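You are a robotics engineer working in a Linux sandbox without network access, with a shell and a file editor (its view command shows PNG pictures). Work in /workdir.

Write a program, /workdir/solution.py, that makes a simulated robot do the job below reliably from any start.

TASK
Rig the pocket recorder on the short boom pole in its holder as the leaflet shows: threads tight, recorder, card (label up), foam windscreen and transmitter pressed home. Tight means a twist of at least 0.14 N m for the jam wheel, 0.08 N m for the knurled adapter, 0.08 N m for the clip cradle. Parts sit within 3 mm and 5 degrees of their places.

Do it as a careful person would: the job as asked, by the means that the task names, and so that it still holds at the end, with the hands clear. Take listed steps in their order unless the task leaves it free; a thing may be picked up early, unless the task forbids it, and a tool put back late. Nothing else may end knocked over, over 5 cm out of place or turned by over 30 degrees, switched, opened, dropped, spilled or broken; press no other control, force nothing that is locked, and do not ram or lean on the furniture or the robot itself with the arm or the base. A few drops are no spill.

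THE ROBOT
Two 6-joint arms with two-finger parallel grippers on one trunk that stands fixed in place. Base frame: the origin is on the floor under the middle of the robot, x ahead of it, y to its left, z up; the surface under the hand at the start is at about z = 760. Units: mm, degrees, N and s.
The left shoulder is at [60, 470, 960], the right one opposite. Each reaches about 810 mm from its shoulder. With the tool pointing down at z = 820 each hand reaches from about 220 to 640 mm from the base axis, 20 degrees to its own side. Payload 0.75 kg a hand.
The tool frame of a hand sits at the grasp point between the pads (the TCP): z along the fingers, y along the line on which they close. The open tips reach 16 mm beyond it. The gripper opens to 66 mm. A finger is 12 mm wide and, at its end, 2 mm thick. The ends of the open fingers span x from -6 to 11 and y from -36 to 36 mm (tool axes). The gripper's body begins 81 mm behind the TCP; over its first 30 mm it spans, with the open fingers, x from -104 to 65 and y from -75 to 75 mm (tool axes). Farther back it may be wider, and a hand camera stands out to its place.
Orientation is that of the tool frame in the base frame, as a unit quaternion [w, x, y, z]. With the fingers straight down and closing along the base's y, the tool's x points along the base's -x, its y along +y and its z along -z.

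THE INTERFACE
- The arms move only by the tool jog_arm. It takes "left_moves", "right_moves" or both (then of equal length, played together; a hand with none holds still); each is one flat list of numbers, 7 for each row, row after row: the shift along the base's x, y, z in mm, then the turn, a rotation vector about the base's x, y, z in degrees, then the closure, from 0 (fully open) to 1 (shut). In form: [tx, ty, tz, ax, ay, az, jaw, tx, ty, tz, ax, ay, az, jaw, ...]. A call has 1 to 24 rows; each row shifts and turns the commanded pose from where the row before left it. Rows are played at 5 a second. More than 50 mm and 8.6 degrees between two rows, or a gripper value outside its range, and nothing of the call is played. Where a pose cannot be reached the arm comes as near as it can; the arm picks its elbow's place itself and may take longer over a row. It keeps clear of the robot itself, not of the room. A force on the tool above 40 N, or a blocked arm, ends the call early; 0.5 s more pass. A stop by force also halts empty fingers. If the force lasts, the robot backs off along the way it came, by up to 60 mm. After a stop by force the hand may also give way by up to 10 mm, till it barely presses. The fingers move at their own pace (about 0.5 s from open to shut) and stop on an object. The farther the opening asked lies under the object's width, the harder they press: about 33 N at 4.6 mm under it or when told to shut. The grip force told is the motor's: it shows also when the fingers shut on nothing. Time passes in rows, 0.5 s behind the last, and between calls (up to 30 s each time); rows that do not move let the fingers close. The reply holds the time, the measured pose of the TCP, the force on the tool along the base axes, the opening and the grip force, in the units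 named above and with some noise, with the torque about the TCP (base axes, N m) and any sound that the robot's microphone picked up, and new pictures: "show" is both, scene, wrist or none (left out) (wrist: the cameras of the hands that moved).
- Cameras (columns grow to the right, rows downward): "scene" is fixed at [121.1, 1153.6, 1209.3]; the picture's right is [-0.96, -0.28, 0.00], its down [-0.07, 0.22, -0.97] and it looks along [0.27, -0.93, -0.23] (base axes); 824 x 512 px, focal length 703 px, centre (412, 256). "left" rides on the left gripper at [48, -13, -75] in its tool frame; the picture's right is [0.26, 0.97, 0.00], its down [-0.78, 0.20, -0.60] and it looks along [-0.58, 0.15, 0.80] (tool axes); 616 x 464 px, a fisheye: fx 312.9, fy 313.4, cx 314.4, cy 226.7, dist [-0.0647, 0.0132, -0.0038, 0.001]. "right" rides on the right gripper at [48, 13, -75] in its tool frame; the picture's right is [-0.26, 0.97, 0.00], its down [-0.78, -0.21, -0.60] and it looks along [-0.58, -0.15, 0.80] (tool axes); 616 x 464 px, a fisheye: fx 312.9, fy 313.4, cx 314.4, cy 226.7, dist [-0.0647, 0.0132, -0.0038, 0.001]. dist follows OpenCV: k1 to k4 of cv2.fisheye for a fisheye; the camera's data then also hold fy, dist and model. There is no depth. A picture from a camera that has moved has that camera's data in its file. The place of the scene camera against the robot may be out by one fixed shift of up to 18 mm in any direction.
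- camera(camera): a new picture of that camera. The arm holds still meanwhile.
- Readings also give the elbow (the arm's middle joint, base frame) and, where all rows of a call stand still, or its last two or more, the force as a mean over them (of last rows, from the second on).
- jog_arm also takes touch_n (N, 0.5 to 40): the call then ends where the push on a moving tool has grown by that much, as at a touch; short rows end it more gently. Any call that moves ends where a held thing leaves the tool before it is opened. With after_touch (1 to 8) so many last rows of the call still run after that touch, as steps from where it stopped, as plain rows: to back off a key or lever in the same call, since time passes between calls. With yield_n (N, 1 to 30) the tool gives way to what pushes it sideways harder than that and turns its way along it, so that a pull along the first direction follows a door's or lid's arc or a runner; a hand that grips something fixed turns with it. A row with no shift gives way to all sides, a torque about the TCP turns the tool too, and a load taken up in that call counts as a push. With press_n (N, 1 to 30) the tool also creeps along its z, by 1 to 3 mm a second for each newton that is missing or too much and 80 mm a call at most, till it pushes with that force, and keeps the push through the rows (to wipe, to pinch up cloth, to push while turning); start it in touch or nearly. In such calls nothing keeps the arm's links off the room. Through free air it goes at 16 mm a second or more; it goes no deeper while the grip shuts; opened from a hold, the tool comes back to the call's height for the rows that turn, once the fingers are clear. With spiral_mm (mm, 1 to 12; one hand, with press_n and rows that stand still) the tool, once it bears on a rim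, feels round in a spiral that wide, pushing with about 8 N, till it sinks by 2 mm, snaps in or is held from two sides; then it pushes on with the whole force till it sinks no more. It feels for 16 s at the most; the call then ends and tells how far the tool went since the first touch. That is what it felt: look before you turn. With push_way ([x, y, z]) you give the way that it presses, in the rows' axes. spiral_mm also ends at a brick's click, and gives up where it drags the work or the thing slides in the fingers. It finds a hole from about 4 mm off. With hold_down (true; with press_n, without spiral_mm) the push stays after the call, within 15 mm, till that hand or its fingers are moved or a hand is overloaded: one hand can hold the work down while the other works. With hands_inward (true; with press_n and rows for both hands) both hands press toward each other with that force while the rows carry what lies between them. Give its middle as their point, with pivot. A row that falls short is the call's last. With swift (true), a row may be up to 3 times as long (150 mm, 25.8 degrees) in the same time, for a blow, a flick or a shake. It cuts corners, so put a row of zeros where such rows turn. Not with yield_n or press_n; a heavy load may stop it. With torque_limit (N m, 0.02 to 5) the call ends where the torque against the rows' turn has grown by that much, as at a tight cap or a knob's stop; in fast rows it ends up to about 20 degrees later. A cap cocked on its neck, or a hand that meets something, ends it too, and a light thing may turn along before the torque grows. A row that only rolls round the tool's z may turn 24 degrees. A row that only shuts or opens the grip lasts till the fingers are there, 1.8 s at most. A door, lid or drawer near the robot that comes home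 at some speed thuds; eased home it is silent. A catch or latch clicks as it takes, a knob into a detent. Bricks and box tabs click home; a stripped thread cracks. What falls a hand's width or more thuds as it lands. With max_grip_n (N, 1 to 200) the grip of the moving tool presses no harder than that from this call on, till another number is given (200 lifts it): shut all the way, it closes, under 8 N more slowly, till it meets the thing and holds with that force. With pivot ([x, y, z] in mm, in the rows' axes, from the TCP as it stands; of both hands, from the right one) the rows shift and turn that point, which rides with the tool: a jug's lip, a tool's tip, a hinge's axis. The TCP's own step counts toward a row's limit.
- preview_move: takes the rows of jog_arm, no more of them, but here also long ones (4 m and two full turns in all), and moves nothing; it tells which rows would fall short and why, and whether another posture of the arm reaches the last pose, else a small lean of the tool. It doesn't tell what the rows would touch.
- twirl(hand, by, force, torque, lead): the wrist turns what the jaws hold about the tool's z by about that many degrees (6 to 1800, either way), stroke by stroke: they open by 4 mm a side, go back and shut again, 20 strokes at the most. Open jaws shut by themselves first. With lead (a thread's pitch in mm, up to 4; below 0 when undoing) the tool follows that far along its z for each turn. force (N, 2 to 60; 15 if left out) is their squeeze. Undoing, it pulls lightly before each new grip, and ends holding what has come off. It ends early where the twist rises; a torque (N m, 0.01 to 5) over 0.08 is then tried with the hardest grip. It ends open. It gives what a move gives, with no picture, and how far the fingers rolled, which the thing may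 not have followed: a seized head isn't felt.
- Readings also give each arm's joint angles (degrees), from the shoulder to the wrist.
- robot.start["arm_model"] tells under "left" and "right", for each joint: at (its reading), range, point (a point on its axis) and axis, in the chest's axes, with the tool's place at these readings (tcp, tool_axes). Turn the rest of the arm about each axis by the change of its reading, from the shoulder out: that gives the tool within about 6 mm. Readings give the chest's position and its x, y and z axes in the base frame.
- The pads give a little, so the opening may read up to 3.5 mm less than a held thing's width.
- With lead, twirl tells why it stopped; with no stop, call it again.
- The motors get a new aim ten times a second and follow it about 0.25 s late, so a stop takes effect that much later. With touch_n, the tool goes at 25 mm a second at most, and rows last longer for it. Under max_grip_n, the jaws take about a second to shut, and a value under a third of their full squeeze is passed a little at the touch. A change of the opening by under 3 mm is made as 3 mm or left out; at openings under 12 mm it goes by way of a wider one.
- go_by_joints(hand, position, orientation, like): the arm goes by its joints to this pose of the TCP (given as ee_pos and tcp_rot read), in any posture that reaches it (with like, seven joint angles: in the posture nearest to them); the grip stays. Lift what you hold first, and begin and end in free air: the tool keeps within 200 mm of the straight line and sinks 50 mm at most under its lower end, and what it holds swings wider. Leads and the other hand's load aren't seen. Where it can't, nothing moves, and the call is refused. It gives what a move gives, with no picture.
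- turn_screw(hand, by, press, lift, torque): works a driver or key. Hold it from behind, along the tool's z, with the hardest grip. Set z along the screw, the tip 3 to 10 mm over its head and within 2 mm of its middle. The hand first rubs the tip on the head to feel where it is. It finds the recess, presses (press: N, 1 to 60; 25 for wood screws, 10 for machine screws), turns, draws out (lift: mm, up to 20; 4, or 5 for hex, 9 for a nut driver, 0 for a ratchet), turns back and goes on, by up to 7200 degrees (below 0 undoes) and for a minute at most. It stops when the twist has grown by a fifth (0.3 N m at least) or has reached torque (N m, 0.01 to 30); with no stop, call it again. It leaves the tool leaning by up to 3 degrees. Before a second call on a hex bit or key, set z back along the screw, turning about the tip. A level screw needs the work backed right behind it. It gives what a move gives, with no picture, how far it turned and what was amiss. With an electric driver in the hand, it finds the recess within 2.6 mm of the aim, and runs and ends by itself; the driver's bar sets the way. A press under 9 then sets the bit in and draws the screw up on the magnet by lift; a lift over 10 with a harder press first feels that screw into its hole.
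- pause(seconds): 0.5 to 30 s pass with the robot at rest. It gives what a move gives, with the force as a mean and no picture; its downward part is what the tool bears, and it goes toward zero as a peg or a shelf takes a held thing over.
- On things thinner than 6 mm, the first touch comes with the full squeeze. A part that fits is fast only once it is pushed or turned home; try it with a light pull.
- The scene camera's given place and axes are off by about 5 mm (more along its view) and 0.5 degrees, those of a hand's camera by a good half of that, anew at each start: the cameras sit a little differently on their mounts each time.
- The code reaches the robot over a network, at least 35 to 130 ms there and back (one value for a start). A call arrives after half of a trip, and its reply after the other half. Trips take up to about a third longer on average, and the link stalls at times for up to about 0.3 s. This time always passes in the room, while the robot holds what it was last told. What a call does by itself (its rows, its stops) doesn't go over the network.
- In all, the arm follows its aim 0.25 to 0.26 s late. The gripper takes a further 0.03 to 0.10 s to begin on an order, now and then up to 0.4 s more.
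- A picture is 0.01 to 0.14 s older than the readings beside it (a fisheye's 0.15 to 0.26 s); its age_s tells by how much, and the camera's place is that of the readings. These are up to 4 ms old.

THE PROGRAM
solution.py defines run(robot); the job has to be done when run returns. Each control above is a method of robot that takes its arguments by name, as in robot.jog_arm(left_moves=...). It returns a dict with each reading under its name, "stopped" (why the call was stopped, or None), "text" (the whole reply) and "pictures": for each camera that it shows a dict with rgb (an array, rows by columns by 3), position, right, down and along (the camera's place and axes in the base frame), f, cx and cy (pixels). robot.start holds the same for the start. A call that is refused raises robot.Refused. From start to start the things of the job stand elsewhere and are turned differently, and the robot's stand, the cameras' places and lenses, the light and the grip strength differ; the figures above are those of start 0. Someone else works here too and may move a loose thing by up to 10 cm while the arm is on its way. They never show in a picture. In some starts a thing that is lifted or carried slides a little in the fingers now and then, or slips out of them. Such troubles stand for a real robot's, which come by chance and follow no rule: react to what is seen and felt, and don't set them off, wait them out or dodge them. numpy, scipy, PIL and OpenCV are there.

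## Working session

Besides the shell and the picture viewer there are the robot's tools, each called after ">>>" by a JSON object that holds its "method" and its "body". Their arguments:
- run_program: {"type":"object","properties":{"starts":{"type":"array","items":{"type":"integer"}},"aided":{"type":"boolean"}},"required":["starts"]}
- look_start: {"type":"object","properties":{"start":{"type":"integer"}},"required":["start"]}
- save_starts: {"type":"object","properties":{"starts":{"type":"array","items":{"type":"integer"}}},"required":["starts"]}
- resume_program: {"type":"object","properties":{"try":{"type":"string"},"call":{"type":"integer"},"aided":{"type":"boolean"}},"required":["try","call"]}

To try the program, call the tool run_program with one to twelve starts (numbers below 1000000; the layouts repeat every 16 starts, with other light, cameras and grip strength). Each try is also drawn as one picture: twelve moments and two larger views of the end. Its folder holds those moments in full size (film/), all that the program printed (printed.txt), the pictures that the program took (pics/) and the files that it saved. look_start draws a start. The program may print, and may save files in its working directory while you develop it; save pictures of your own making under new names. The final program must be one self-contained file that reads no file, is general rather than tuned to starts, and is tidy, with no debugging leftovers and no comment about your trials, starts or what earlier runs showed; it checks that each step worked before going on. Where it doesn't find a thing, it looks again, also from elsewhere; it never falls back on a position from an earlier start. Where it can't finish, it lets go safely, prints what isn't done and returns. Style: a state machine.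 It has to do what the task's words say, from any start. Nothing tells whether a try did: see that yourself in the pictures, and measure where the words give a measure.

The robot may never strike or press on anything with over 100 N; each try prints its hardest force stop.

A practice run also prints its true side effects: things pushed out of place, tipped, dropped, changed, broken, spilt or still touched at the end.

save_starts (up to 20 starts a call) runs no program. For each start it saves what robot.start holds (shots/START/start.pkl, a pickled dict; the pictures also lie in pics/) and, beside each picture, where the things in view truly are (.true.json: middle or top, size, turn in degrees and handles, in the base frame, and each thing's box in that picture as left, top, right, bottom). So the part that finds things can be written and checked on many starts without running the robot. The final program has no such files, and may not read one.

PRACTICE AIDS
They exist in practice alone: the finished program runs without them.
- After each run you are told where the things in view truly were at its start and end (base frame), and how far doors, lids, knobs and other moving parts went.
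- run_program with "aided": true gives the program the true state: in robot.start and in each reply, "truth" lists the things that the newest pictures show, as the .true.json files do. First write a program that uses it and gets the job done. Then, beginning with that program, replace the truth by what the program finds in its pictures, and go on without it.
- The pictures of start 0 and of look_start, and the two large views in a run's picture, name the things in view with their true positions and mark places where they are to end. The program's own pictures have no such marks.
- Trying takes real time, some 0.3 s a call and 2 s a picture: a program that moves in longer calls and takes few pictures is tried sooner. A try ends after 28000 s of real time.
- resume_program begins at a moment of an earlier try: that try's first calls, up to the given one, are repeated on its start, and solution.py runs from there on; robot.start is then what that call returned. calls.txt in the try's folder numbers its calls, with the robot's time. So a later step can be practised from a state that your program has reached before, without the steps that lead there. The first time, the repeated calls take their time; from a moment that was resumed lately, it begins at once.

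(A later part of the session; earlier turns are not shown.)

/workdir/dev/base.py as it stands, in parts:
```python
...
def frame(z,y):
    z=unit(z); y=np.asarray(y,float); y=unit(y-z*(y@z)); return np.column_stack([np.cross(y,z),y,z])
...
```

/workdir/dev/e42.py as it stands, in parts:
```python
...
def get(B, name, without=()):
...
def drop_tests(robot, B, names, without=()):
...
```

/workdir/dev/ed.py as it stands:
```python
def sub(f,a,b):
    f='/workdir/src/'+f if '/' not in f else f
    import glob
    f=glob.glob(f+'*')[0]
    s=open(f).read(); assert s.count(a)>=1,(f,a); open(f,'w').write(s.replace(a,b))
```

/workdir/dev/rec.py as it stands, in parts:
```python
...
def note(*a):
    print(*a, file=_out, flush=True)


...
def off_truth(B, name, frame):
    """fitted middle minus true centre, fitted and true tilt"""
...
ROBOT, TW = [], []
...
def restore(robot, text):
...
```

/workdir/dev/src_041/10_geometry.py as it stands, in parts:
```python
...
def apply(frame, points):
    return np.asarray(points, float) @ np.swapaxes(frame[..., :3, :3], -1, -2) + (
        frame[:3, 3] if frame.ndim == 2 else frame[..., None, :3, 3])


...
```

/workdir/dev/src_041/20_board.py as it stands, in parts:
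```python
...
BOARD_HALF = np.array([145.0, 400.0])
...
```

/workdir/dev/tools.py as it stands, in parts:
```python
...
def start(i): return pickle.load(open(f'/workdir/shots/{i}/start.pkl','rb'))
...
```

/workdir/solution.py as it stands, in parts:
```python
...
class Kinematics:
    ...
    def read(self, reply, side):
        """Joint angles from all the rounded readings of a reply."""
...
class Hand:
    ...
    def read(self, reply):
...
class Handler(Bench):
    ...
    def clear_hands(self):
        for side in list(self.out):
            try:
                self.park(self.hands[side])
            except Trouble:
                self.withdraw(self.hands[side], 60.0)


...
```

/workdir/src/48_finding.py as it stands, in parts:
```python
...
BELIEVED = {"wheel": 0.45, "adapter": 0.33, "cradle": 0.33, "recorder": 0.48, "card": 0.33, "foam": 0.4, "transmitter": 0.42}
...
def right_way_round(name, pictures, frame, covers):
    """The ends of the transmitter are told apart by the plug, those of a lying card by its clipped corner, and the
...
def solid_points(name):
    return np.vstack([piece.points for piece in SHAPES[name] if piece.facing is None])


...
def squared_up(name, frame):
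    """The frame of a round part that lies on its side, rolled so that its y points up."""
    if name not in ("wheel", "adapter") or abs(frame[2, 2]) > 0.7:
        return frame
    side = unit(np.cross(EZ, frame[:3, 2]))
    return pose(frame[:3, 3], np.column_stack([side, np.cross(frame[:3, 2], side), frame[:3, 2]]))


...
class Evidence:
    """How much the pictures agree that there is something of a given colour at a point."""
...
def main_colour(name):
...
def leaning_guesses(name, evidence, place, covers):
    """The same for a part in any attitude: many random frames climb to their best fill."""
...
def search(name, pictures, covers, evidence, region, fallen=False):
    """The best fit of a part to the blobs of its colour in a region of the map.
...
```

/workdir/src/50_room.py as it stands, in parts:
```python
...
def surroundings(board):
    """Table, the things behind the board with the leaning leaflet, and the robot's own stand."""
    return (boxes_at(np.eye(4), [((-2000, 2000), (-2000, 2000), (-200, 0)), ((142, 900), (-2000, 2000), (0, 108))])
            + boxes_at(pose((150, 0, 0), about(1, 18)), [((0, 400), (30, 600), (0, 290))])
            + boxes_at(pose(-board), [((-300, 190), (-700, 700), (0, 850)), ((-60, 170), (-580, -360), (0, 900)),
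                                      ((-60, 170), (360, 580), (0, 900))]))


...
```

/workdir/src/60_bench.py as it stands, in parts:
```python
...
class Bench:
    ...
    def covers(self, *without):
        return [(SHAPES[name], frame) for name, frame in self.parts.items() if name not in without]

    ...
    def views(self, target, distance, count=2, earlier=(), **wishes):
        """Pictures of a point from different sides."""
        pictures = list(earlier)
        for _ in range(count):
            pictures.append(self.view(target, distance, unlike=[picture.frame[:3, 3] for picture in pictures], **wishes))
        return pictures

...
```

```bash
cd /workdir; cat src/85_pressing*; cat dev/build.py dev/rec.py dev/x.py dev/e42.py
```

```text
# ----------------------------------------------------------------------------------------------------------------------
# The push fits
# ----------------------------------------------------------------------------------------------------------------------
class Port:
    """Where a part sits on its host, how far it goes in along its -z, the push that starts it, and the hardest push
    that the host stands without being held."""

    def __init__(self, host, home, depth, touch, force):
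        self.host, self.home, self.depth, self.touch, self.force = host, home, depth, touch, force


PORTS = {"recorder": Port("cradle", pose((0.0, 9.8, CRADLE_FLOOR + 1.2)), 17.8, 2.0, 28.0),
         "card": Port("recorder", pose(SLOT - 24.4 * EX, np.column_stack([EY, EZ, EX])), 24.4, 1.5, 10.0),
         "foam": Port("recorder", pose((0.0, 56.0, 15.0), np.column_stack([-EX, EZ, EY])), 25.0, 2.5, 11.0),
         "transmitter": Port("recorder", pose(JACK + (0.0, 13.8, 0.8), np.column_stack([EX, EZ, -EY])), 13.8, 3.0, 5.0)}
# What is tried each time that a part stands at the rim of its port: a share of the starting push, and circles to rub in.
FEELING = ((0.0, ()), (0.3, ()), (1.0, ()), (1.0, (1.2,)), (1.0, (1.2, 2.4)), (1.4, (1.2,)), (1.4, ()))
FINGER_ENDS = corners((-0.8, 8.8), (-1.8, 1.8), (14.8,))


class Rigger(Screwer):
    def __init__(self, robot):
        super().__init__(robot)
        self.fitted, self.snapped, self.pressed, self.pops = set(), set(), set(), 0

    def heard(self, sound):
        return sum(hand.sounds.count(sound) for hand in self.hands.values())

    def home(self, name):
        return self.parts[PORTS[name].host] @ PORTS[name].home

    def aimed(self, hand, out, offset=(0.0, 0.0)):
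        """The tool frame that holds the load so far out of its home."""
        return self.home(hand.load) @ pose((*offset, out)) @ inverse(hand.seat)

    def standing(self, name, frame):
        """How far a part stands out of its home, and how far beside the way there."""
        place = (inverse(self.home(name)) @ frame)[:3, 3]
        return place[2], norm(place[:2])

    def guided(self, hand):
        """A narrow port decides where the load runs; steering against that would only jam it."""
        return (inverse(self.home(hand.load)) @ hand.part)[:2, 3] * (0.7 if hand.load in ("card", "transmitter") else 0.0)

    def sight(self, hand, carried=False):
        """Look at the load, and in the same picture at the recorder if that is where the load goes."""
        picture, name = self.inspect(hand, carried), hand.load
        if PORTS[name].host == "recorder":
            seen = picture.tool @ inverse(hand.tool)
            covers = self.covers("recorder", "holder", "stud") + [(SHAPES[name], picture.tool @ hand.seat)]
            fit = Fit([picture], SHAPES["recorder"], seen @ self.parts["recorder"], loose(1.2, 0.2), (8, 6, 4, 3, 2, 2),
                      covers)
            note('sight', step_to(seen @ self.parts["recorder"], fit.frame), round(fit.quality, 2), round(fit.seen, 2))
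            if fit.quality > 0.4 and fit.seen > 0.08:
                self.parts["recorder"] = inverse(seen) @ fit.frame

    def feel_in(self, hand, offset, doubt):
        """Move the load on toward its port, and feel round for the mouth where it meets the rim. True once it is in."""
        name, port, point, way = hand.load, PORTS[hand.load], hand.seat[:3, 3], -self.home(hand.load)[:3, 2]
        stands, out = 0, self.standing(name, hand.part)[0]
        while stands < len(FEELING):
            share, circles = FEELING[stands]
            force = share * port.touch * (out < port.depth + doubt)
            if out > port.depth - 2.0:
                hand.plunge(self.aimed(hand, min(out - 1.0, port.depth - 0.5), offset), point, way, circles, force)
            else:
                hand.push(self.aimed(hand, 0.0, self.guided(hand)), point, way, force, min(port.depth - out, 3.5))
            rel(self, hand, 'enter %g %g' % (force, len(circles)))
            before, (out, beside) = out, self.standing(name, hand.part)
            stands += before - out < 0.6
            if out < port.depth - 4.0:
                self.inspect(hand)
                out, beside = self.standing(name, hand.part)
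                if out < port.depth - 3.0:
                    return beside < 4.0
                stands += 1
        return False

    def enter(self, hand):
        """Bring the load into the mouth of its port."""
        depth, way = PORTS[hand.load].depth, -self.home(hand.load)[:3, 2]
        self.travel(hand, hand.calibration.joints(self.aimed(hand, depth + 22.0)))
        self.sight(hand, carried=True)
        for attempt in range(4):
            offset = self.random.normal(0.0, 0.4 * attempt, 2)
            hand.slide(self.aimed(hand, depth + 12.0), 4.0)
            self.sight(hand)
            hand.settle(self.aimed(hand, depth + 7.0), hand.seat[:3, 3], way, across=0.6, tries=4)
            self.sight(hand)
            hand.settle(self.aimed(hand, depth + 3.5, offset), hand.seat[:3, 3], way, across=0.4, tries=4)
            rel(self, hand, 'near')
            if self.feel_in(hand, offset, 3.0 + 1.5 * attempt):
                return
            hand.relax()
            hand.slide(shifted(hand.tool, (self.standing(hand.load, hand.part)[0] - depth - 12.0) * way), 4.0, free=False)
        raise Trouble("the %s did not go into its place" % hand.load)

    def insert(self, name):
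        """Fetch a part and start it in its port."""
        if name not in self.fitted:
            self.snapped.discard(name)
            way = [self.home(name) @ pose(out * EZ) for out in (PORTS[name].depth + 22.0, PORTS[name].depth, 0.0)]
            self.enter(self.fetch(name, np.array([way]), (PORTS[name].host, "cradle"))[0])

    def line_up(self, hand):
        """Lower the recorder to the cradle's floor so that it misses the lip at the tail."""
        for _ in range(4):
            hand.settle(self.aimed(hand, 5.0), hand.seat[:3, 3], across=0.6)
            for _ in range(2):
                hand.plunge(self.aimed(hand, 1.0), hand.seat[:3, 3], -EZ)
                rel(self, hand, 'lined')
            if abs((inverse(self.home("recorder")) @ hand.part)[1, 3]) < 1.0:
                break

    def press(self, hand):
        """Push the load on, harder where it stands, till it snaps, leaves its way or stands the hardest push."""
        name, port, way = hand.load, PORTS[hand.load], -self.home(hand.load)[:3, 2]
        force, snaps, offset = 0.5 * port.touch, self.heard("snap"), self.guided(hand)
        out, beside = self.standing(name, hand.part)
        while force <= port.force and out > -4.0 and beside < 5.0 and self.heard("snap") == snaps:
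            hand.push(self.aimed(hand, 0.0, offset), hand.seat[:3, 3], way, force, np.clip(out, 1.0, 3.0))
            rel(self, hand, 'press %g' % force)
            before, (out, beside) = out, self.standing(name, hand.part)
            force += max(1.0, port.force / 10.0) * (before - out < 0.7)

    def touch(self, hand, name, way):
        """Set the shut finger tips on the outer end of a fitted part. Gives their place and the point that touches."""
        azimuth, lean, spin = corners(np.arange(0, 360, 15), np.arange(30, 91, 10), np.arange(0, 360, 45)).T
        turns = tool_turns(azimuth, lean, spin)
        turns = turns[turns[:, :, 2] @ way > 0.55]
        leads = np.exp(way @ turns @ FINGER_ENDS.T)
        tips = leads @ FINGER_ENDS / leads.sum(axis=1, keepdims=True)

        def tools():
            end = apply(self.parts[name], solid_points(name)[:, 2].max() * EZ)
            return pose(end - (turns @ tips[..., None])[..., 0], turns)

        steps = np.stack([shifted(tools(), -back * way) for back in (30.0, -5.0)], axis=1)
        ease = self.ease(hand, steps, 0.0, self.boxes(name)) + 1.5 * turns[:, :, 2] @ way
        best = ease.argmax()
        if not np.isfinite(ease[best]):
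            raise Trouble("the %s hand does not reach the %s" % (hand.side, name))
        note('touch', hand.side, turns[best][:, 2], turns[best][:, 0], ease[best])
        self.out.add(hand.side)
        self.go(hand, hand.calibration.joints(steps[best, 0]), 0.0)
        self.refit(name, [hand.look()], 1.5, 2.0)
        goal, tip = tools()[best], tips[best]
        hand.slide(shifted(goal, -8.0 * way), 5.0)
        hand.settle(shifted(goal, -4.0 * way), tip, way, across=1.0, angle=3.0)
        for _ in range(2):
            hand.plunge(goal, tip, way, force=1.0)
            note('touched', hand.miss(goal, tip), hand.force)
        return goal, tip

    def press_between(self):
        """Push the transmitter with the left finger tips while the right ones hold the rig against that at its nose."""
        left, right, way = self.hands["left"], self.hands["right"], -self.home("transmitter")[:3, 2]
        snaps = self.heard("snap")
        nose, tail = self.touch(right, "foam", -way), self.touch(left, "transmitter", way)
        hardest, force = min(24.0, left.strongest(tail[1], way), right.strongest(nose[1], way) + 4.0), 2.0
        while force < hardest and self.heard("snap") == snaps and not (left.stopped or right.stopped):
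            force = min(force + 2.5, hardest)
            right.push(*nose, -way, force - 4.0, 1.0)
            left.push(*tail, way, force, 1.0)
            note('between', CALLS[0], round(force, 1), right.miss(*nose)[:3], right.force, left.miss(*tail)[:3], left.force)
            if max(norm(right.miss(*nose)[:3]), norm(left.miss(*tail)[:3])) > 14.0:
                break
        for force in np.arange(force - 7.0, 0.0, -5.0):
            for hand, contact, sense in ((left, tail, 1.0), (right, nose, -1.0)):
                hand.push(*contact, sense * way, force, 0.0)
        left.relax()
        right.relax()
        left.slide(shifted(left.tool, -30.0 * way))
        right.slide(shifted(right.tool, 30.0 * way))

    def measure_recorder(self):
        """Look at the recorder in its cradle and at the stud below it, and take the cradle's turn from it."""
        frame, pictures = self.parts["recorder"], []
        for _ in range(2):
            pictures = self.views(apply(frame, middle_of("recorder")), 160.0, 2, pictures, elevation=50.0,
                                  without=("cradle", *PORTS))
            covers = [(SHAPES[name], frame @ PORTS[name].home) for name in self.fitted - {"recorder"}]
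            fit = self.fit_near(pictures, SHAPES["recorder"], frame, loose((2.0, 2.0, 3.0), (1.5, 1.5, 4.0)), covers)
            if fit.quality > 0.25:
                for name in self.fitted - {"recorder"}:
                    self.parts[name] = fit.frame @ inverse(frame) @ self.parts[name]
                self.parts["recorder"] = fit.frame
                self.parts["cradle"] = self.on_stud(THREADS["cradle"].home, yaw_of(fit.frame))
                stack = self.fit_stack(pictures, ("wheel", "adapter"), self.covers("holder", "stud", "wheel", "adapter"))
                if stack.quality > 0.3:
                    self.move_stud(stack.frame[:3, 3])
                note('recorder', step_to(self.home("recorder"), fit.frame), round(yaw_of(fit.frame), 1), round(fit.quality, 2), 'stack', stack.frame[:2, 3], round(stack.quality, 2))
                return
        self.fitted.discard("recorder")
        raise Lost("the recorder was not seen in the cradle")

    def measure_fit(self, name):
        """Look at a part in its port, and tell how far it is from its home."""
        self.measure_recorder()
        if name == "recorder":
            out, beside = self.standing(name, self.parts[name])
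            return max(out, 0.4 * beside)
        frame, pictures = self.home(name) @ pose(max(0.0, self.standing(name, self.parts[name])[0]) * EZ), []
        for _ in range(2):
            pictures = self.views(apply(frame, 28.0 * EZ if name == "card" else middle_of(name)), 150.0, 2, pictures,
                                  elevation=50.0, without=("cradle", "recorder", name))
            fit = max((Fit(pictures, SHAPES[name], frame @ pose(out * EZ), loose((1.5, 1.5, 3.0), 1.5),
                           (14, 10, 7, 5, 3, 2, 2), [(SHAPES["recorder"], self.parts["recorder"])])
                       for out in (0.0, -5.0, 5.0, 10.0)), key=lambda fit: fit.quality)
            note('fit', name, step_to(self.home(name), fit.frame), round(fit.quality, 2))
            if fit.quality > 0.25:
                self.parts[name] = fit.frame
                return self.standing(name, fit.frame)[0]
        self.fitted.discard(name)
        raise Lost("the %s was not seen in its place" % name)

    def is_home(self, name, pressed_twice):
        """A part is home if it has snapped and looks so; without the snap only after two pushes, and if it is very near."""
        return self.measure_fit(name) < (2.5 if name in self.snapped else 1.2 if pressed_twice else -np.inf)

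    def press_home(self, name):
        """Press a started part home, taking hold of it anew if need be, and see that it is there."""
        if name in self.pressed:
            return
        (hand, grip), snaps, again = self.holds[name], self.heard("snap"), name in self.fitted
        if hand.load or not self.is_home(name, False):
            if not hand.load and name != "transmitter":
                self.fitted.discard(name)
                self.take(hand, name, grip, WIDTHS[name])
            if hand.load:
                if name == "recorder":
                    self.line_up(hand)
                self.press(hand)
                self.release(hand)
            self.fitted.add(name)
            if name == "transmitter" and self.heard("snap") == snaps:
                self.press_between()
            if self.heard("snap") > snaps:
                self.snapped.add(name)
            if not self.is_home(name, again):
                raise Trouble("the %s is not home" % name)
        self.pressed.add(name)
        if name == "recorder":
            self.pops = self.heard("pop")

    def keep_tight(self, always):
        """A push on one part may have undone the recorder's clip or the cradle's thread: see to that."""
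        out, beside = self.standing("recorder", self.parts["recorder"])
        if self.heard("pop") > self.pops or out > 2.5 or beside > 5.0:
            self.pressed.discard("recorder")
            self.snapped.discard("recorder")
            raise Lost("the recorder has come loose")
        if always or self.cradle_to_turn() > 2.0:
            self.crank(("cradle", *self.fitted))
            self.measure_recorder()
            if self.cradle_to_turn() > 4.0:
                raise Trouble("the cradle is not at its stop")
import glob,sys,base64,zlib
parts=[open(f).read() for f in sorted(glob.glob('/workdir/src/*.py'))]
for f in sys.argv[1:]:
    if ':' in f:
        run,call=f.split(':'); d=glob.glob(f'/workdir/runs/{run}*')[0]
        parts.append('RESUMED_AT=%s\nSTATE=%r'%(call,base64.b64encode(zlib.compress(open(f'{d}/state_{call}.pkl','rb').read())).decode()))
    else: parts.append(open(f).read())
open('/workdir/solution.py','w').write('\n\n\n'.join(p.strip('\n') for p in parts)+'\n')
import pickle, time, traceback
LOG = []
_out = open('notes.txt', 'w')
np.set_printoptions(linewidth=200, suppress=True, precision=1)


def note(*a):
    print(*a, file=_out, flush=True)


_look = Hand.look


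def _logged_look(self, cells=0):
    guess = self.tool @ self.calibration.mount
    p = _look(self, cells)
    LOG.append(dict(side=self.side, rgb=p.rgb, lens=dict(f=p.focal[0], fy=p.focal[1], cx=p.centre[0], cy=p.centre[1], dist=p.dist),
                    frame=p.frame, tool=p.tool, located=p.located, gap=self.gap, gain=self.gain, q=self.q, load=self.load, seat=self.seat,
                    call=CALLS[0], time=self.time, truth=self.robot.last.get('truth')))
    note('look', len(LOG) - 1, 'call', CALLS[0], self.side, p.located, small_steps(guess, p.frame))
    return p


Hand.look = _logged_look
CALLS = [0]


class Counted:
    def __init__(self, robot):
        self.robot, self.start, self.Refused = robot, robot.start, robot.Refused

    def __getattr__(self, name):
        def call(**k):
            CALLS[0] += 1
            r = getattr(self.robot, name)(**k)
            self.__dict__['last'] = r
            t = [l for l in r['text'].split('\n') if not (l.startswith(('time', 'left_', 'right_', 'chest', 'stops so')) or 'joints allow' in l)]
            if name != 'camera' and (t or r.get('stopped')):
                note('   call', CALLS[0], name, r.get('stopped'), t)
            return r
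        return call


def off_truth(B, name, frame):
    """fitted middle minus true centre, fitted and true tilt"""
    for t in LOG[-1].get('truth') or []:
        if t['name'] == NAMES[name]:
            pts = apply(frame, solid_points(name))
            return 'TRUTH %s tilt %d/%d' % (apply(frame, middle_of(name)) + TRUE_BOARD(ROBOT[0]) - t['centre'], tilt_of(frame), t['tilt'])
    return ''


def dump():
    for e in LOG:
        if not isinstance(e['rgb'], bytes):
            e['rgb'] = cv2.imencode('.png', e['rgb'])[1].tobytes()
    pickle.dump(LOG, open('log.pkl', 'wb'))
    pickle.dump(READS, open('reads.pkl', 'wb'))


_run = run


def experiment(robot):
    ROBOT.append(robot)
    if 'STATE' in globals():
        B = restore(robot, STATE)
        B.__class__ = Rigger
        print('stuck', work(B, B.extra['state']))
        for side in list(B.out): B.park(B.hands[side])
    else:
        _run(robot)


ROBOT, TW = [], []


def enter_state(B, state):
    B.extra = dict(state=state)
    if CALLS[0] and 'truth' in ROBOT[0].start:
        r = ROBOT[0].camera(camera=list(B.out)[0])
        for t in r.get('truth', []):
            if t['name'] in [NAMES[k] for k in NAMES if k in PREVIOUS[0] or (k == 'adapter' and 'tighten the cradle' == PREVIOUS[0]) or (k == 'cradle' and 'press' in PREVIOUS[0])]: note('   TRUE', t['name'], t['centre'], t['yaw'], t['tilt'])
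    PREVIOUS[0] = state
    checkpoint(B, state + ' t=%d' % max(h.time for h in B.hands.values()))


PREVIOUS = ['']


def run(robot):
    try:
        experiment(Counted(robot))
    except Exception:
        note(traceback.format_exc())
        print(traceback.format_exc()[-600:])
    dump()


def state_of(B):
    return dict(board=B.board, parts=B.parts, fixtures=B.fixtures, out=B.out, to_turn=B.to_turn, fitted=B.fitted, pressed=B.pressed, snapped=B.snapped, pops=B.pops, upset=B.upset, searches=B.searches, slides=B.slides, stop_yaw=B.stop_yaw, holds={k: (h.side, g) for k, (h, g) in B.holds.items()}, extra=getattr(B, 'extra', {}),
                hands={s: {k: v for k, v in h.__dict__.items() if k not in ('robot', 'reply', 'calibration', 'kinematics')}
                       | dict(cal={k: v for k, v in h.calibration.__dict__.items() if k != 'kinematics'}, kin=h.kinematics.__dict__)
                       for s, h in B.hands.items()})


def checkpoint(B, tag=''):
    pickle.dump(state_of(B), open('state_%d.pkl' % CALLS[0], 'wb'))
    note('CHECKPOINT', CALLS[0], tag)


def restore(robot, text):
    import base64, zlib
    s = pickle.loads(zlib.decompress(base64.b64decode(text)))
    B = Bench.__new__(Bench)
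    B.board, B.parts, B.fixtures, B.out, B.extra = s['board'], s['parts'], s['fixtures'], s['out'], s['extra']
    B.random, B.hands, B.pictures = np.random.default_rng(1), {}, []
    for side, d in s['hands'].items():
        h = B.hands[side] = Hand.__new__(Hand)
        h.kinematics = Kinematics.__new__(Kinematics)
        h.kinematics.__dict__.update(d.pop('kin'))
        h.calibration = Calibration.__new__(Calibration)
        h.calibration.__dict__.update(d.pop('cal'), kinematics=h.kinematics)
        h.__dict__.update(d, robot=robot)
    CALLS[0] = RESUMED_AT
    B.to_turn = s.get('to_turn', {'wheel': 1380.0})
    B.fitted, B.slides, B.stop_yaw = s.get('fitted', set()), s['slides'], s['stop_yaw']
    B.pressed, B.pops, B.snapped = s['pressed'], s['pops'], s.get('snapped', set())
    B.upset, B.searches = s.get('upset', set()), s.get('searches', dict.fromkeys(WIDTHS, 0))
    B.holds = {k: (B.hands[side], g) for k, (side, g) in s.get('holds', {}).items()}
    return B


def true_of(robot, B, name):
    for t in robot.camera(camera='scene').get('truth', []):
        if name in t['name']:
            return np.array(t['centre']) - TRUE_BOARD(robot), t['yaw'], t['tilt']


def TRUE_BOARD(robot, keep=[]):
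    if not keep:
        for t in robot.start['truth']:
            if t['name'] == 'work board':
                keep.append(np.array([t['centre'][0], t['centre'][1], 771.0]))
    return keep[0]


READS = []
_send = Hand.send


def _logged_send(self, *a, **k):
    r = _send(self, *a, **k)
    READS.append(dict(side=self.side, call=CALLS[0], q=self.q, aim=self.aim, force=self.force, moment=self.moment, gap=self.gap))
    return r


Hand.send = _logged_send
def tr(robot, name, cam='right'):
    r = robot.camera(camera=cam)
    for t in r['truth']:
        if t['name'] in [NAMES.get(n, n) for n in name.split()]:
            note('   TRUE', t['name'], t['centre'], t['yaw'], t['tilt'])


NAMES = {'wheel': 'jam wheel', 'adapter': 'knurled adapter', 'cradle': 'clip cradle', 'recorder': 'pocket recorder', 'card': 'recorder card',
         'foam': 'foam windscreen', 'transmitter': 'plug-in transmitter', 'pole': 'short boom pole'}


def sh(h, tag):
    note(tag, 'c', CALLS[0], 'part', (h.tool @ h.seat)[:3, 3], 'tilt %.1f' % tilt_of(h.tool @ h.seat), 'yaw %.1f' % yaw_of(h.tool @ h.seat), 'F', h.force, 'spin %.2f' % (h.moment @ h.tool[:3, 2]), 'Mz %.2f' % h.moment[2], 'gap', h.gap)


def rel(B, h, tag):
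    note(tag, CALLS[0], step_to(B.home(h.load), h.part), 'F', h.force, h.gap)
DROP_PARTS = ['wheel', 'adapter', 'cradle', 'recorder', 'foam', 'transmitter']
DROPS = 2


def ways_for(B, name):
    if name in THREADS:
        t = THREADS[name]
        steps = ((t.rim + 25.0, 0.0), (t.rim, 0.0), (t.entry, FIRST_TURN / 2), (t.entry, FIRST_TURN))
        yaws = [CRADLE_YAW] if name == "cradle" else np.arange(0.0, 360.0, 15.0)
        return np.array([[B.on_stud(z, yaw - turned) for z, turned in steps] for yaw in yaws])
    home = B.on_stud(THREADS['cradle'].home, 180.0) @ PORTS['recorder'].home
    if name != 'recorder':
        home = home @ PORTS[name].home
    return np.array([[home @ pose(out * EZ) for out in (PORTS[name].depth + 22.0, PORTS[name].depth, 0.0)]])


def get(B, name, without=()):
    for tries in range(4):
        try:
            B.extra = dict(state=name); checkpoint(B, 'get ' + name)
            return B.fetch(name, ways_for(B, name), without)
        except (Trouble, ArithmeticError, LookupError, ValueError, cv2.error) as trouble:
            note('TROUBLE', CALLS[0], name, trouble, '' if isinstance(trouble, Trouble) else 'Error ' + traceback.format_exc())
            B.upset.add(name)
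            B.let_go(False)
    return None, None


def drop_tests(robot, B, names, without=()):
    rng = np.random.default_rng(int(robot.start['pictures']['scene']['rgb'].sum()) + SEED)
    for name in names:
        for k in range(DROPS + 1):
            first = CALLS[0]
            hand, way = get(B, name, without)
            note('RESULT', name, k, 'FAILED' if hand is None else 'ok', CALLS[0] - first)
            if hand is None:
                break
            try:
                if k == DROPS:
                    B.put_away(hand)
                    break
                path = spaced(B.route(hand, hand.calibration.joints(way[0] @ inverse(hand.seat))), hand.kinematics, 40.0)
                hand.follow(path[:rng.integers(len(path) // 4, len(path)) + 1])
                note('DROP', name, hand.part[:3, 3], hand.part[2, :3])
                hand.grip(OPEN); hand.wait(3)
            except Trouble as trouble:
                pass
            B.upset.add(name)
            B.let_go(False)
            r = robot.camera(camera='scene')
            for t in r['truth']:
                if t['name'] == NAMES[name]: note('LANDED', np.array(t['centre']) - TRUE_BOARD(robot), t['yaw'], t['tilt'])


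SEED = 0


def experiment(robot):
    ROBOT.append(robot)
    B = Rigger(robot)
    B.take_stock()
    drop_tests(robot, B, DROP_PARTS)
    B.clear_hands()
```

```bash
cd /workdir/dev; cat ed.py; cat > e.py <<'EOF'
from ed import sub
sub('48', 'def leaning_guesses(name, evidence, place, covers):', 'def leaning_guesses(name, evidence, place):')
sub('48', 'leaning_guesses(name, evidence, place, covers)]', 'leaning_guesses(name, evidence, place)]')
sub('60', '''        for likeness, masks in [(main_colour(name), covers)] + [on_holder] * fallen:
            fit = search(name, pictures, covers, Evidence(pictures, likeness, masks), region, fallen)
            note('find', name, region.sum(), fit and (fit.frame[:3, 3], fit.frame[2, :3], round(float(fit.merit), 2), off_truth(self, name, fit.frame)))
            if fit and fit.merit > least:
                self.parts[name] = squared_up(name, fit.frame)
                return True
        return False
''', '''        best = None
        for likeness, masks in [(main_colour(name), covers)] + [on_holder] * fallen:
            if best is None or best.merit < BELIEVED[name] + 0.15:
                fit = search(name, pictures, covers, Evidence(pictures, likeness, masks), region, fallen)
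                note('find', name, region.sum(), fit and (fit.frame[:3, 3], fit.frame[2, :3], round(float(fit.merit), 2), off_truth(self, name, fit.frame)))
                if fit and fit.merit > (best.merit if best else least):
                    best = fit
        if best:
            self.parts[name] = squared_up(name, best.frame)
        return best is not None
''')
sub('60', '''        boxes = surroundings(self.board) + self.fixtures
''', '''        boxes = surroundings(self.board, self.far_side) + self.fixtures
''')
sub('60', '''        self.out = {"right", "left"}
''', '''        self.out, self.far_side = {"right", "left"}, BOARD_HALF[0] - 3.0
''')
sub('60', '''                pictures = self.views(spot, 175.0, 2 + (name in self.upset), without=(name,))
''', '''                pictures = self.views(spot, 210.0 if name == "recorder" else 175.0, 2 + (name in self.upset), without=(name,))
''')
sub('60', '''                    self.parts[name] = right_way_round(name, pictures, self.parts[name], self.covers(name))
''', '''                    self.parts[name] = right_way_round(name, pictures, self.parts[name], self.covers(name))
                    self.far_side = max(self.far_side, apply(self.parts[name], solid_points(name))[:, 0].max() + 25.0)
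''')
sub('50', 'def surroundings(board):', 'def surroundings(board, far_side):')
sub('50', '((142, 900), (-2000', '((far_side, 900), (-2000')
EOF
python e.py; sed -i 's/return dict(board=B.board, parts/return dict(far_side=B.far_side, board=B.board, parts/; s/^    B.upset, B.searches = /    B.far_side = s.get("far_side", 142.0)\n    B.upset, B.searches = /' rec.py; cat t6.py | head -40; grep -h "CHECKPOINT.*set in the card" /workdir/runs/04[01]*/notes.txt -H | sed 's/.*runs.//'
```

```text
def sub(f,a,b):
    f='/workdir/src/'+f if '/' not in f else f
    import glob
    f=glob.glob(f+'*')[0]
    s=open(f).read(); assert s.count(a)>=1,(f,a); open(f,'w').write(s.replace(a,b))
from t4 import *
def load(run,st,call):
    s=pickle.load(open(rundir(run,st)+f'/state_{call}.pkl','rb')); B=fake(st%16,Rigger)
    for k in ('board','parts','fixtures','out','to_turn','fitted','upset','stop_yaw','searches'): setattr(B,k,s.get(k,getattr(B,k)))
    for side,d in s['hands'].items():
        h=B.hands[side]; h.kinematics.__dict__.update(d.pop('kin')); h.calibration.__dict__.update(d.pop('cal')); h.__dict__.update(d)
    return B
if __name__=='__main__':
    B=load(41,11,951)
    for f,h in B.fixtures: print(f[:3,3],h)
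    print(B.parts['card']); print({k:v[:3,3] for k,v in B.parts.items()})
    tools,cost=grips('card'); ways,wo=ways_of(B,'card')
    for h in B.hands.values():
        print(h.side,B.ease_of_taking(h,'card',B.parts['card'][None],tools,2.1)[0].round(1)); print(B.ease(h,ways[None]@tools[:,None,None],10,B.boxes('card',*wo))[:,0].round(1))
041_start0/notes.txt:CHECKPOINT 780 set in the card t=1228
041_start10/notes.txt:CHECKPOINT 704 set in the card t=1101
041_start11/notes.txt:CHECKPOINT 866 set in the card t=1310
041_start11/notes.txt:CHECKPOINT 880 set in the card t=1330
041_start11/notes.txt:CHECKPOINT 897 set in the card t=1352
041_start11/notes.txt:CHECKPOINT 917 set in the card t=1382
041_start11/notes.txt:CHECKPOINT 934 set in the card t=1405
041_start11/notes.txt:CHECKPOINT 951 set in the card t=1429
041_start15/notes.txt:CHECKPOINT 674 set in the card t=1041
```

```bash
cd /workdir/dev; sed -e '/^SEED = 0/,$d' -e 's/range(4)/range(2)/' e42.py > e43.py; cat >> e43.py <<'EOF'
SEED, DROPS = 0, 2


def experiment(robot):
    ROBOT.append(robot)
    B = restore(robot, STATE)
    B.__class__ = Rigger
    drop_tests(robot, B, ['card'], ('recorder', 'cradle'))
    B.clear_hands()
EOF
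python build.py rec.py x.py 041_start0:780 e43.py; python -c "import ast;ast.parse(open('/workdir/solution.py').read())"; cat d.sh n.sh s.sh; ls /workdir/runs | tail
```

```text
#!/bin/bash
for d in /workdir/runs/${1}*; do echo "== $(basename $d)"; grep -e ^RESULT -e ^LANDED -e ^TROUBLE -e Error $d/notes.txt | grep -v 'RESULT [a-z]* 0 ok' | sed 's/  */ /g; s/RESULT //; s/TROUBLE/   T/' | awk '/^LANDED/{l=$0; sub(/LANDED /,"",l); next} /^   T/{print; next} {print $0, "  <-", l; l=""}' | cut -c1-${2:-120}; done
#!/bin/bash
grep -v -e '^look.*True' -e tight/ $(ls -d /workdir/runs/${1:-}* | tail -1)/notes.txt | sed 's/np.float64//g;s/None//;s/  */ /g;s/ spin.*gap/ gap/' | cut -c1-${2:-150}
#!/bin/bash
# summary of a run: states with call numbers, troubles, stops
for d in /workdir/runs/${1}_*; do echo "== $(basename $d) $(grep -c CHECKPOINT $d/notes.txt) states; last: $(grep CHECKPOINT $d/notes.txt | tail -1 | cut -c12-)"; grep -e TROUBLE -e '^   call' -e Error $d/notes.txt | grep -v "None \['heard: snap'\]" | sed 's/(the readings.*//; s/; the commanded.*//' | cut -c1-${2:-150} | head -${3:-12}; done
039_start9
040_start1
041_start0
041_start10
041_start11
041_start12
041_start15
042_start1
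042_start11
042_start3
```

>>> {"method": "resume_program", "body": {"try": "041_start0", "call": 780, "aided": true}}

```text
start 0: the program ran to its end; ended at 1229 s after 0 calls; force stops 0; side effects: none; picture: runs/043_start0/film.png
truly, at the start (base frame, mm): jam wheel middle [437.0, -171.0, 776.0], turned -14.0 degrees; knurled adapter middle [365.0, 81.0, 780.0], turned -100.0 degrees; clip cradle middle [408.0, 174.0, 790.0], turned -81.0 degrees; pocket recorder middle [422.0, -29.0, 786.0], turned -19.0 degrees; recorder card middle [388.0, -380.0, 789.0], turned -90.0 degrees; foam windscreen middle [538.0, -400.0, 792.0], turned -90.0 degrees; plug-in transmitter middle [375.0, -260.0, 779.0], turned -90.0 degrees; short boom pole middle [538.0, 58.0, 821.0], turned -180.0 degrees; work board middle [463.0, -100.0, 773.0], turned -90.0 degrees; fur windscreen middle [670.0, -180.0, 812.0], turned 12.0 degrees; card flap middle [772.0, -223.0, 836.0], turned to 0.9 degrees (shut 0.0, open 140.0); audio recorder middle [759.0, -212.0, 801.0], turned 12.0 degrees; leaflet middle [723.0, 184.0, 893.0], turned -88.0 degrees
truly, at the end (base frame, mm): jam wheel middle [538.0, -100.0, 861.0], turned 61.0 degrees; knurled adapter middle [538.0, -100.0, 878.0], turned -176.0 degrees; clip cradle middle [539.0, -98.0, 902.0], turned 166.0 degrees; pocket recorder middle [536.0, -108.0, 918.0], turned 166.0 degrees; recorder card middle [388.0, -380.0, 789.0], turned -90.0 degrees; foam windscreen middle [538.0, -400.0, 792.0], turned -90.0 degrees; plug-in transmitter middle [375.0, -260.0, 779.0], turned -90.0 degrees; fur windscreen middle [670.0, -180.0, 812.0], turned 12.0 degrees; work board middle [463.0, -100.0, 773.0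], turned -90.0 degrees; audio recorder middle [759.0, -212.0, 801.0], turned 12.0 degrees; lock wheel middle [776.0, -160.0, 800.0], turned to 0.0 degrees (shut 0.0, open 180.0); short boom pole middle [538.0, 58.0, 821.0], turned -180.0 degrees; recorder cradle middle [783.0, -206.0, 800.0], turned 12.0 degrees; microphone cable middle [813.0, -105.0, 810.0]; cable tie strap middle [817.0, -76.0, 806.0], turned to -0.0 degrees (shut 0.0, open 80.0); small lock collar middle [833.0, -47.0, 796.0], turned to 0.0 degrees (shut 0.0, open 120.0)
truly, parts that move: card flap turns from 0 (shut) to 140 (open) degrees: 0.9 at the start, 0.9 to 0.9 on the way, 0.9 at the end; rail clamp slides from -35 (shut) to 135 (open) mm: -0 at the start, -0 to -0 on the way, -0 at the end; red wing screw turns from 0 (shut) to 120 (open) degrees: 0 at the start, 0 to 0 on the way, 0 at the end; clapper stick turns from 0 (shut) to 45 (open) degrees: 0 at the start, 0 to 0 on the way, 0 at the end; cable tie strap turns from 0 (shut) to 80 (open) degrees: -0 at the start, -0 to -0 on the way, -0 at the end; small lock collar turns from 0 (shut) to 120 (open) degrees: 0 at the start, 0 to 0 on the way, 0 at the end; big lock collar turns from 0 (shut) to 120 (open) degrees: 0 at the start, 0 to 0 on the way, 0 at the end; lock wheel turns from 0 (shut) to 180 (open) degrees: 0 at the start, 0 to 0 on the way, 0 at the end
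Traceback (most recent call last):
  File "solution.py", line 2722, in run
    experiment(Counted(robot))
    ~~~~~~~~~~^^^^^^^^^^^^^^^^
  File "solution.py", line 2875, in experiment
    drop_tests(robot, B, ['card'], ('recorder', 'cradle'))
    ~~~~~~~~~~^^^^^^^^^^^^^^^^^^^^^^^^^^^^^^^^^^^^^^^^^^^^
  File "solution.py", line 2843, in drop_tests
    rng = np.random.default_rng(int(robot.start['pictures']['scene']['rgb'].sum()) + SEED)
                                    ~~~~~~~~~~~~~~~~~~~~~~~^^^^^^^^^
KeyError: 'scene'
```

```bash
cd /workdir/dev; sed -i "s/int(robot.start\['pictures'\]\['scene'\]\['rgb'\].sum()) + SEED/int(1000 * B.board[1] % 9999) + SEED/" e42.py e43.py; python - <<'EOF'
s=open('rec.py').read()
s=s.replace("for t in robot.start['truth']:\n            if t['name'] == 'work board':","for t in robot.start.get('truth', []) + robot.robot.camera(camera='scene')['truth']:\n            if t['name'] == 'work board':")
open('rec.py','w').write(s)
EOF
grep -n "work board" -B2 rec.py; python build.py rec.py x.py 041_start0:780 e43.py
```

```text
142-    if not keep:
143-        for t in robot.start.get('truth', []) + robot.robot.camera(camera='scene')['truth']:
144:            if t['name'] == 'work board':
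```

>>> {"method": "resume_program", "body": {"try": "041_start0", "call": 780, "aided": true}}

```text
start 0: the program ran to its end; ended at 1561 s after 211 calls; force stops 0; side effects: none; picture: runs/044_start0/film.png
truly, at the start (base frame, mm): jam wheel middle [437.0, -171.0, 776.0], turned -14.0 degrees; knurled adapter middle [365.0, 81.0, 780.0], turned -100.0 degrees; clip cradle middle [408.0, 174.0, 790.0], turned -81.0 degrees; pocket recorder middle [422.0, -29.0, 786.0], turned -19.0 degrees; recorder card middle [388.0, -380.0, 789.0], turned -90.0 degrees; foam windscreen middle [538.0, -400.0, 792.0], turned -90.0 degrees; plug-in transmitter middle [375.0, -260.0, 779.0], turned -90.0 degrees; short boom pole middle [538.0, 58.0, 821.0], turned -180.0 degrees; work board middle [463.0, -100.0, 773.0], turned -90.0 degrees; fur windscreen middle [670.0, -180.0, 812.0], turned 12.0 degrees; card flap middle [772.0, -223.0, 836.0], turned to 0.9 degrees (shut 0.0, open 140.0); audio recorder middle [759.0, -212.0, 801.0], turned 12.0 degrees; leaflet middle [723.0, 184.0, 893.0], turned -88.0 degrees
truly, at the end (base frame, mm): jam wheel middle [539.0, -100.0, 861.0], turned 61.0 degrees; knurled adapter middle [539.0, -100.0, 878.0], turned -175.0 degrees; clip cradle middle [539.0, -97.0, 902.0], turned 168.0 degrees; pocket recorder middle [537.0, -108.0, 918.0], turned 168.0 degrees; foam windscreen middle [538.0, -400.0, 792.0], turned -90.0 degrees; plug-in transmitter middle [375.0, -260.0, 779.0], turned -90.0 degrees; rail clamp middle [670.0, -630.0, 798.0], slid to -0.0 (shut -35.0, open 135.0); red wing screw middle [670.0, -687.0, 796.0], turned to 0.0 degrees (shut 0.0, open 120.0)
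truly, parts that move: card flap turns from 0 (shut) to 140 (open) degrees: 0.9 at the start, 0.9 to 0.9 on the way, 0.9 at the end; cable tie strap turns from 0 (shut) to 80 (open) degrees: -0 at the start, -0 to -0 on the way, -0 at the end; small lock collar turns from 0 (shut) to 120 (open) degrees: 0 at the start, 0 to 0 on the way, 0 at the end; big lock collar turns from 0 (shut) to 120 (open) degrees: 0 at the start, 0 to 0 on the way, 0 at the end; rail clamp slides from -35 (shut) to 135 (open) mm: -0 at the start, -0 to -0 on the way, -0 at the end; play key slides from 0 (shut) to 1 (open) mm: -0 at the start, -0 to -0 on the way, -0 at the end; stop key slides from 0 (shut) to 1 (open) mm: -0 at the start, -0 to -0 on the way, -0 at the end; red wing screw turns from 0 (shut) to 120 (open) degrees: 0 at the start, 0 to 0 on the way, 0 at the end
```

```bash
cd /workdir/dev; ./n.sh 044 170 | grep -v "^look" | head -120
```

```text
CHECKPOINT 780 get card
find card 239 (array([ -76.2, -282.8, 3.1]), array([-0., 0., 1.]), 0.6, 'TRUTH [-0.8 -2.7 1.1] tilt 1/0')
squarely 0.81
front 0.6857142857142857
plan card right grip [ 0. 0. -1.] [-1. 0. -0.] 2.1 direct 
refit card [ 0.6 -0.3 0. -0.6 0.2 0.3] 0.64 1.0 TRUTH [-0.7 -2. 1.1] tilt 1/0
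take card [-0.7 0.2 -0.4 0.2 0.3 -0. ] [1.1 0.1 1.9]
inspect card [ 1.2 0.1 0.1 -0.2 -0.7 -0.1] 0.57 0.4 0.9 TRUTH [-0.9 -1.3 0.9] tilt 0/1
RESULT card 0 ok 19
DROP card [ -40.7 -292. 104.2] [-0.5 0.5 0.7]
 call 801 jog_arm ['heard: thud']
LANDED [ -30. -246. 1.] 11.0 90
CHECKPOINT 806 get card
find card 239 (array([ -27.3, -261.3, 0.2]), array([0.2, 0.3, 0.9]), 0.33, 'TRUTH [ 3.6 -9.4 14.1] tilt 21/90')
find card 239 (array([ -27.3, -261.3, 0.2]), array([0.2, 0.3, 0.9]), 0.33, 'TRUTH [ 3.6 -9.4 14.1] tilt 21/90')
squarely 0.72
front 0.8809523809523809
plan card right grip [ 0. 0. -1.] [1. 0. 0.] 2.1 direct 
refit card [ 0.3 -0.7 0.2 -0.7 -2. -6.3] 0.29 0.87 TRUTH [ 3.8 -8.9 14. ] tilt 22/90
TROUBLE 821 card the card is no longer where it was 
CHECKPOINT 825 get card
find card 240 (array([ -27.4, -262.7, 2. ]), array([ 0., 1., -0.]), 0.75, 'TRUTH [-0.4 -1. 0.6] tilt 91/90')
corner [(0.76, 207), (0.68, 206), (0.7, 207), (0.69, 206)]
plan card right grip [ 0. -0.9 -0.4] [ 0. 0.4 -0.9] 24.0 relay (array([ 63.9, -34.4, 164.6]), array([-0., 1., -0.]))
refit card [ 0. 0.6 0.1 -0.4 0.1 -0.1] 0.98 1.0 TRUTH [-0.5 -0.9 1.4] tilt 91/90
take card [-0.6 -1.2 -0.7 -0.3 0.1 0.1] [1.5 1.3 0.5]
inspect card [ 0.2 -0.7 -0.4 0. -0.2 0. ] 0.95 0.7 23.5 TRUTH [-0.6 -1.3 1.3] tilt 90/90
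inspect card [-0.1 -0.8 -0.1 0.5 0.1 0. ] 0.86 0.7 23.5 TRUTH [-0.5 -0.4 0.9] tilt 91/89
refit card [-1.1 -0. 0.1 -0.7 0.5 -0.3] 0.69 0.84 TRUTH [0.5 0.7 0.8] tilt 89/90
plan card right grip [ 0. 0. -1.] [-1. 0. -0.] 2.1 direct 
refit card [1. 0.4 0.3 1.2 0.6 0.1] 0.58 0.91 TRUTH [-0.1 -0.3 0.9] tilt 90/90
take card [-0.4 -0.1 -0.2 0. -0. 0. ] [ 1.1 0.8 -0.2]
inspect card [-0.1 0.2 -0.2 -0.1 0. -0.3] 0.77 0.43 0.9 TRUTH [-0.8 0. 0.7] tilt 90/90
RESULT card 1 ok 72
DROP card [ 14.8 -13.4 172.4] [0. 1. 0.]
 call 880 jog_arm ['heard: thud']
LANDED [ -2. -14. 1.] 93.0 90
CHECKPOINT 885 get card
find card 242 (array([ 13.8, -13.7, 1.7]), array([0., 1., 0.]), 0.76, 'TRUTH [-0.2 -0.4 1.2] tilt 88/90')
corner [(0.76, 208), (0.83, 208), (0.76, 208), (0.77, 208)]
plan card right grip [0. 1. 0.3] [ 0. -0.3 1. ] 24.0 relay (array([-82.3, -51.5, 1.1]), array([ 0., -1., 0.]))
refit card [ 0.4 -0.5 -0.1 0.4 -0.3 -0. ] 0.97 1.0 TRUTH [-0.3 -0.6 1.8] tilt 91/90
take card [ 0.3 -0.4 -0.6 -0. 0.2 0. ] [-4.5 -4.3 1.4]
inspect card [ 0.1 2.1 0.5 4.1 0.2 -0.2] 0.92 0.72 23.5 TRUTH [ 0.2 -0.4 0.5] tilt 87/90
inspect card [ 0.2 -0.9 -0. -1.2 -0.3 -0.1] 0.88 0.72 23.5 TRUTH [-1.3 0.1 0.5] tilt 91/93
find card 239 (array([-81.6, -50.6, 1.2]), array([-0., 1., 0.]), 0.67, 'TRUTH [-0.4 0.1 0.5] tilt 89/90')
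corner [(0.68, 219), (0.65, 220), (0.64, 219), (0.71, 219)]
plan card right grip [ 0.3 1. -0. ] [ 1. -0.3 0. ] 32.0 relay (array([ 63.9, -34.4, 164.6]), array([ 0., -1., -0.]))
refit card [ 0.1 -1. -0.2 0.7 0.1 0.1] 0.97 1.0 TRUTH [-0.4 0.2 1.7] tilt 88/90
take card [ 0.5 0.3 0.3 0.1 -0.5 0. ] [1.8 1.7 1. ]
inspect card [ 1.6 1.4 -0.4 -0.1 1. -1.8] 0.9 0.74 31.4 TRUTH [-0.4 -0. 0.2] tilt 87/89
inspect card [-0.1 0.5 0.1 -0.1 -0.1 1. ] 0.86 0.74 31.4 TRUTH [ 0.8 -0.4 0.3] tilt 89/90
refit card [ 0.2 -0.2 0.3 -0.2 0. -0.1] 0.73 0.84 TRUTH [0.3 0.2 1.6] tilt 90/90
plan card right grip [ 0. 0. -1.] [-1. 0. -0.] 2.1 direct 
refit card [-0. 0.6 -1. -0.5 0.3 -0. ] 0.82 0.5 TRUTH [1.3 0. 0.9] tilt 91/90
take card [ 1.6 -2. 0.5 0.1 -0.2 -0.7] [-2.1 5.4 -0.6]
inspect card [ 0.4 -0.1 -1.7 -0.6 -1.5 -0.5] 0.6 0.47 0.9 TRUTH [0.4 0.4 1. ] tilt 91/91
RESULT card 2 ok 92
inspect card [ 0.2 -0. -0.1 -0. -0.4 0. ] 0.6 0.47 0.9 TRUTH [1.4 1. 0.7] tilt 90/90
```

```bash
cd /workdir/dev; grep -h "^find card" ../runs/0[34]*/notes.txt | sed 's/np.float64//g; s/array//g' | awk '{print $0}' | grep -o "), [0-9.]*, 'TRUTH.*\|), (\?[0-9.]*)\?)$" | sort | uniq -c | sort -k3 | cut -c1-80 | head -50; sed -n 1,60p lib.py
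```

```text
      2 ), 0.33, 'TRUTH [ 3.6 -9.4 14.1] tilt 21/90')
      1 ), 0.51, 'TRUTH [-0.7 -1.6  0.7] tilt 1/0')
      1 ), 0.55, 'TRUTH [-1.1 -0.9  1. ] tilt 1/0')
      1 ), 0.56, 'TRUTH [-0.4 -1.2  0.3] tilt 0/0')
      1 ), 0.57, 'TRUTH [-0.9 -0.6  0.5] tilt 2/0')
      1 ), 0.57, 'TRUTH [-1.8 -0.9  0.4] tilt 5/0')
      1 ), 0.58, 'TRUTH [-0.  -1.5  0.6] tilt 0/0')
      1 ), 0.58, 'TRUTH [-0.6 -1.4  0.4] tilt 1/0')
      1 ), 0.59, 'TRUTH [-0.7 -1.2  0.2] tilt 1/0')
      1 ), 0.6, 'TRUTH [-0.8 -2.7  1.1] tilt 1/0')
      1 ), 0.64, 'TRUTH [-0.5 -1.1  0.1] tilt 0/0')
      1 ), 0.67, 'TRUTH [-0.4  0.1  0.5] tilt 89/90')
      1 ), 0.75, 'TRUTH [-0.4 -1.   0.6] tilt 91/90')
      1 ), 0.76, 'TRUTH [-0.2 -0.4  1.2] tilt 88/90')
import glob,pickle,json,os,sys,time
for _f in sorted(glob.glob('/workdir/src/*.py')): exec(compile(open(_f).read(),_f,'exec'))
from tools import sheet,save,zoom,truth,start
np.set_printoptions(linewidth=200,suppress=True,precision=2)
def told(d): return pose(d['position'],Rotation.from_matrix(np.column_stack([d['right'],d['down'],d['along']])).as_matrix())
def oldlog(run): return pickle.load(open(glob.glob(f'/workdir/runs/{run}*/log.pkl')[0],'rb'))
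def pics(name='loc004'):
    out=[]
    for e in pickle.load(open(f'/workdir/dev/{name}.pkl','rb')):
        P=Picture(e['data']); P.frame=e['frame']; P.e=e; out.append(P)
    return out
def plane(P,frame,u0,u1,v0,v1,res,gamma=1.0,tick=10):
    """picture resampled on the xy plane of frame"""
    us=np.arange(u0,u1,res); vs=np.arange(v1,v0,-res); U,V=np.meshgrid(us,vs)
    px=P.pixels(apply(frame,np.stack([U,V,0*U],-1).reshape(-1,3))).reshape(U.shape+(2,)).astype(np.float32)
    im=cv2.remap(P.rgb,px[...,0],px[...,1],cv2.INTER_CUBIC); im=(255*(im/255.)**gamma).astype(np.uint8)
    for u in range(int(math.ceil(u0/tick))*tick,int(u1),tick):
        x=int((u-u0)/res); cv2.line(im,(x,0),(x,8),(255,255,0),1); cv2.putText(im,str(u),(x-10,20),0,0.38,(255,255,0),1,cv2.LINE_AA)
        for v in range(int(math.ceil(v0/tick))*tick,int(v1),tick): im[max(0,int((v1-v)/res)-1):int((v1-v)/res)+1,max(0,x-1):x+1]=(255,0,255)
    for v in range(int(math.ceil(v0/tick))*tick,int(v1),tick):
        y=int((v1-v)/res); cv2.line(im,(0,y),(8,y),(255,255,0),1); cv2.putText(im,str(v),(10,y+4),0,0.38,(255,255,0),1,cv2.LINE_AA)
    return im
def draw(P,items,z=3,size=None,gamma=0.8,reach=2,covers=()):
    """zoomed overlay of [(pieces,frame)]"""
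    Es=[Edges(P,p,f,reach,covers) for p,f in items]; Es=[e for e in Es if e.count]
    px=np.vstack([e.pixels for e in Es]) if Es else np.array([[0,0],[616,464]]); c=(px.min(0)+px.max(0))/2
    size=size or 400; z=min(6,size/(np.ptp(px,axis=0).max()+24)); o=c-size/2/z
    M=np.array([[1/z,0,o[0]],[0,1/z,o[1]]]); im=cv2.warpAffine(P.rgb,M,(size,size),flags=cv2.INTER_CUBIC|cv2.WARP_INVERSE_MAP)
    im=(255*(im/255.)**gamma).astype(np.uint8)
    for e in Es:
        for p,s,of in zip(e.pixels,e.strength,e.offset):
            u=((p-o)*z*4).round().astype(int); cv2.circle(im,tuple(map(int,u)),4,(0,255,255) if s>.25 and abs(of)<1 else (255,0,255),-1,cv2.LINE_AA,2)
    return im
def balance(P):
    g=is_green(P.soft); P.soft=P.soft*(np.array([140,180,148])/np.median(P.soft[g],axis=0)).astype(np.float32)
def rundir(run,st=None): return sorted(glob.glob(f'/workdir/runs/{run:03d}_start{st if st is not None else "*"}'))[0]
_LOG={}
def logpics(run,st=None,lo=0,hi=1e9):
    out=[]
    if (run,st) not in _LOG: _LOG.clear(); _LOG[run,st]=pickle.load(open(rundir(run,st)+'/log.pkl','rb'))
    for e in _LOG[run,st]:
        if not lo<=e['call']<=hi: continue
        P=Picture(dict(rgb=cv2.imdecode(np.frombuffer(e['rgb'],np.uint8),1),**e['lens'])); P.e=e
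        P.frame,P.tool,P.located=e['frame'],e['tool'],e['located']; P.soft=P.soft*e['gain']
        P.fingers=P.hidden=paint(P,finger_pieces(e['gap']),P.tool,3); out.append(P)
    return out
NAMES={'wheel':'jam wheel','adapter':'knurled adapter','cradle':'clip cradle','recorder':'pocket recorder','card':'recorder card','foam':'foam windscreen','transmitter':'plug-in transmitter'}
def true_places(st):
    T=truth(st%16); b=np.array(T['work board']['centre'],float); b[2]=771
    return {k:(np.array(T[v]['centre'])-b,T[v]['yaw'],T[v]['tilt']) for k,v in NAMES.items()}
def note(*a): print(*a)
def off_truth(*a): return ''
class FakeRobot:
    def __init__(s,st): s.start=start(st)
def true_frames(st):
    T=true_places(st); out={}
    out['holder']=flat(75.3,.2,0,0); out['stud']=flat(75.3,.2,0,0)
    def put(n,up,yaw_dir,axis):
        F=resting(n,up,T[n][0][:2],0.0); d=F[:3,axis]; out[n]=squared_up(n,resting(n,up,T[n][0][:2],yaw_dir-math.degrees(math.atan2(d[1],d[0]))))
    put('wheel',EZ,0,0); put('adapter',EY,T['adapter'][1]-90,2); put('cradle',TAIL_DOWN if T['cradle'][2]>10 else EZ,T['cradle'][1]+90,1)
```

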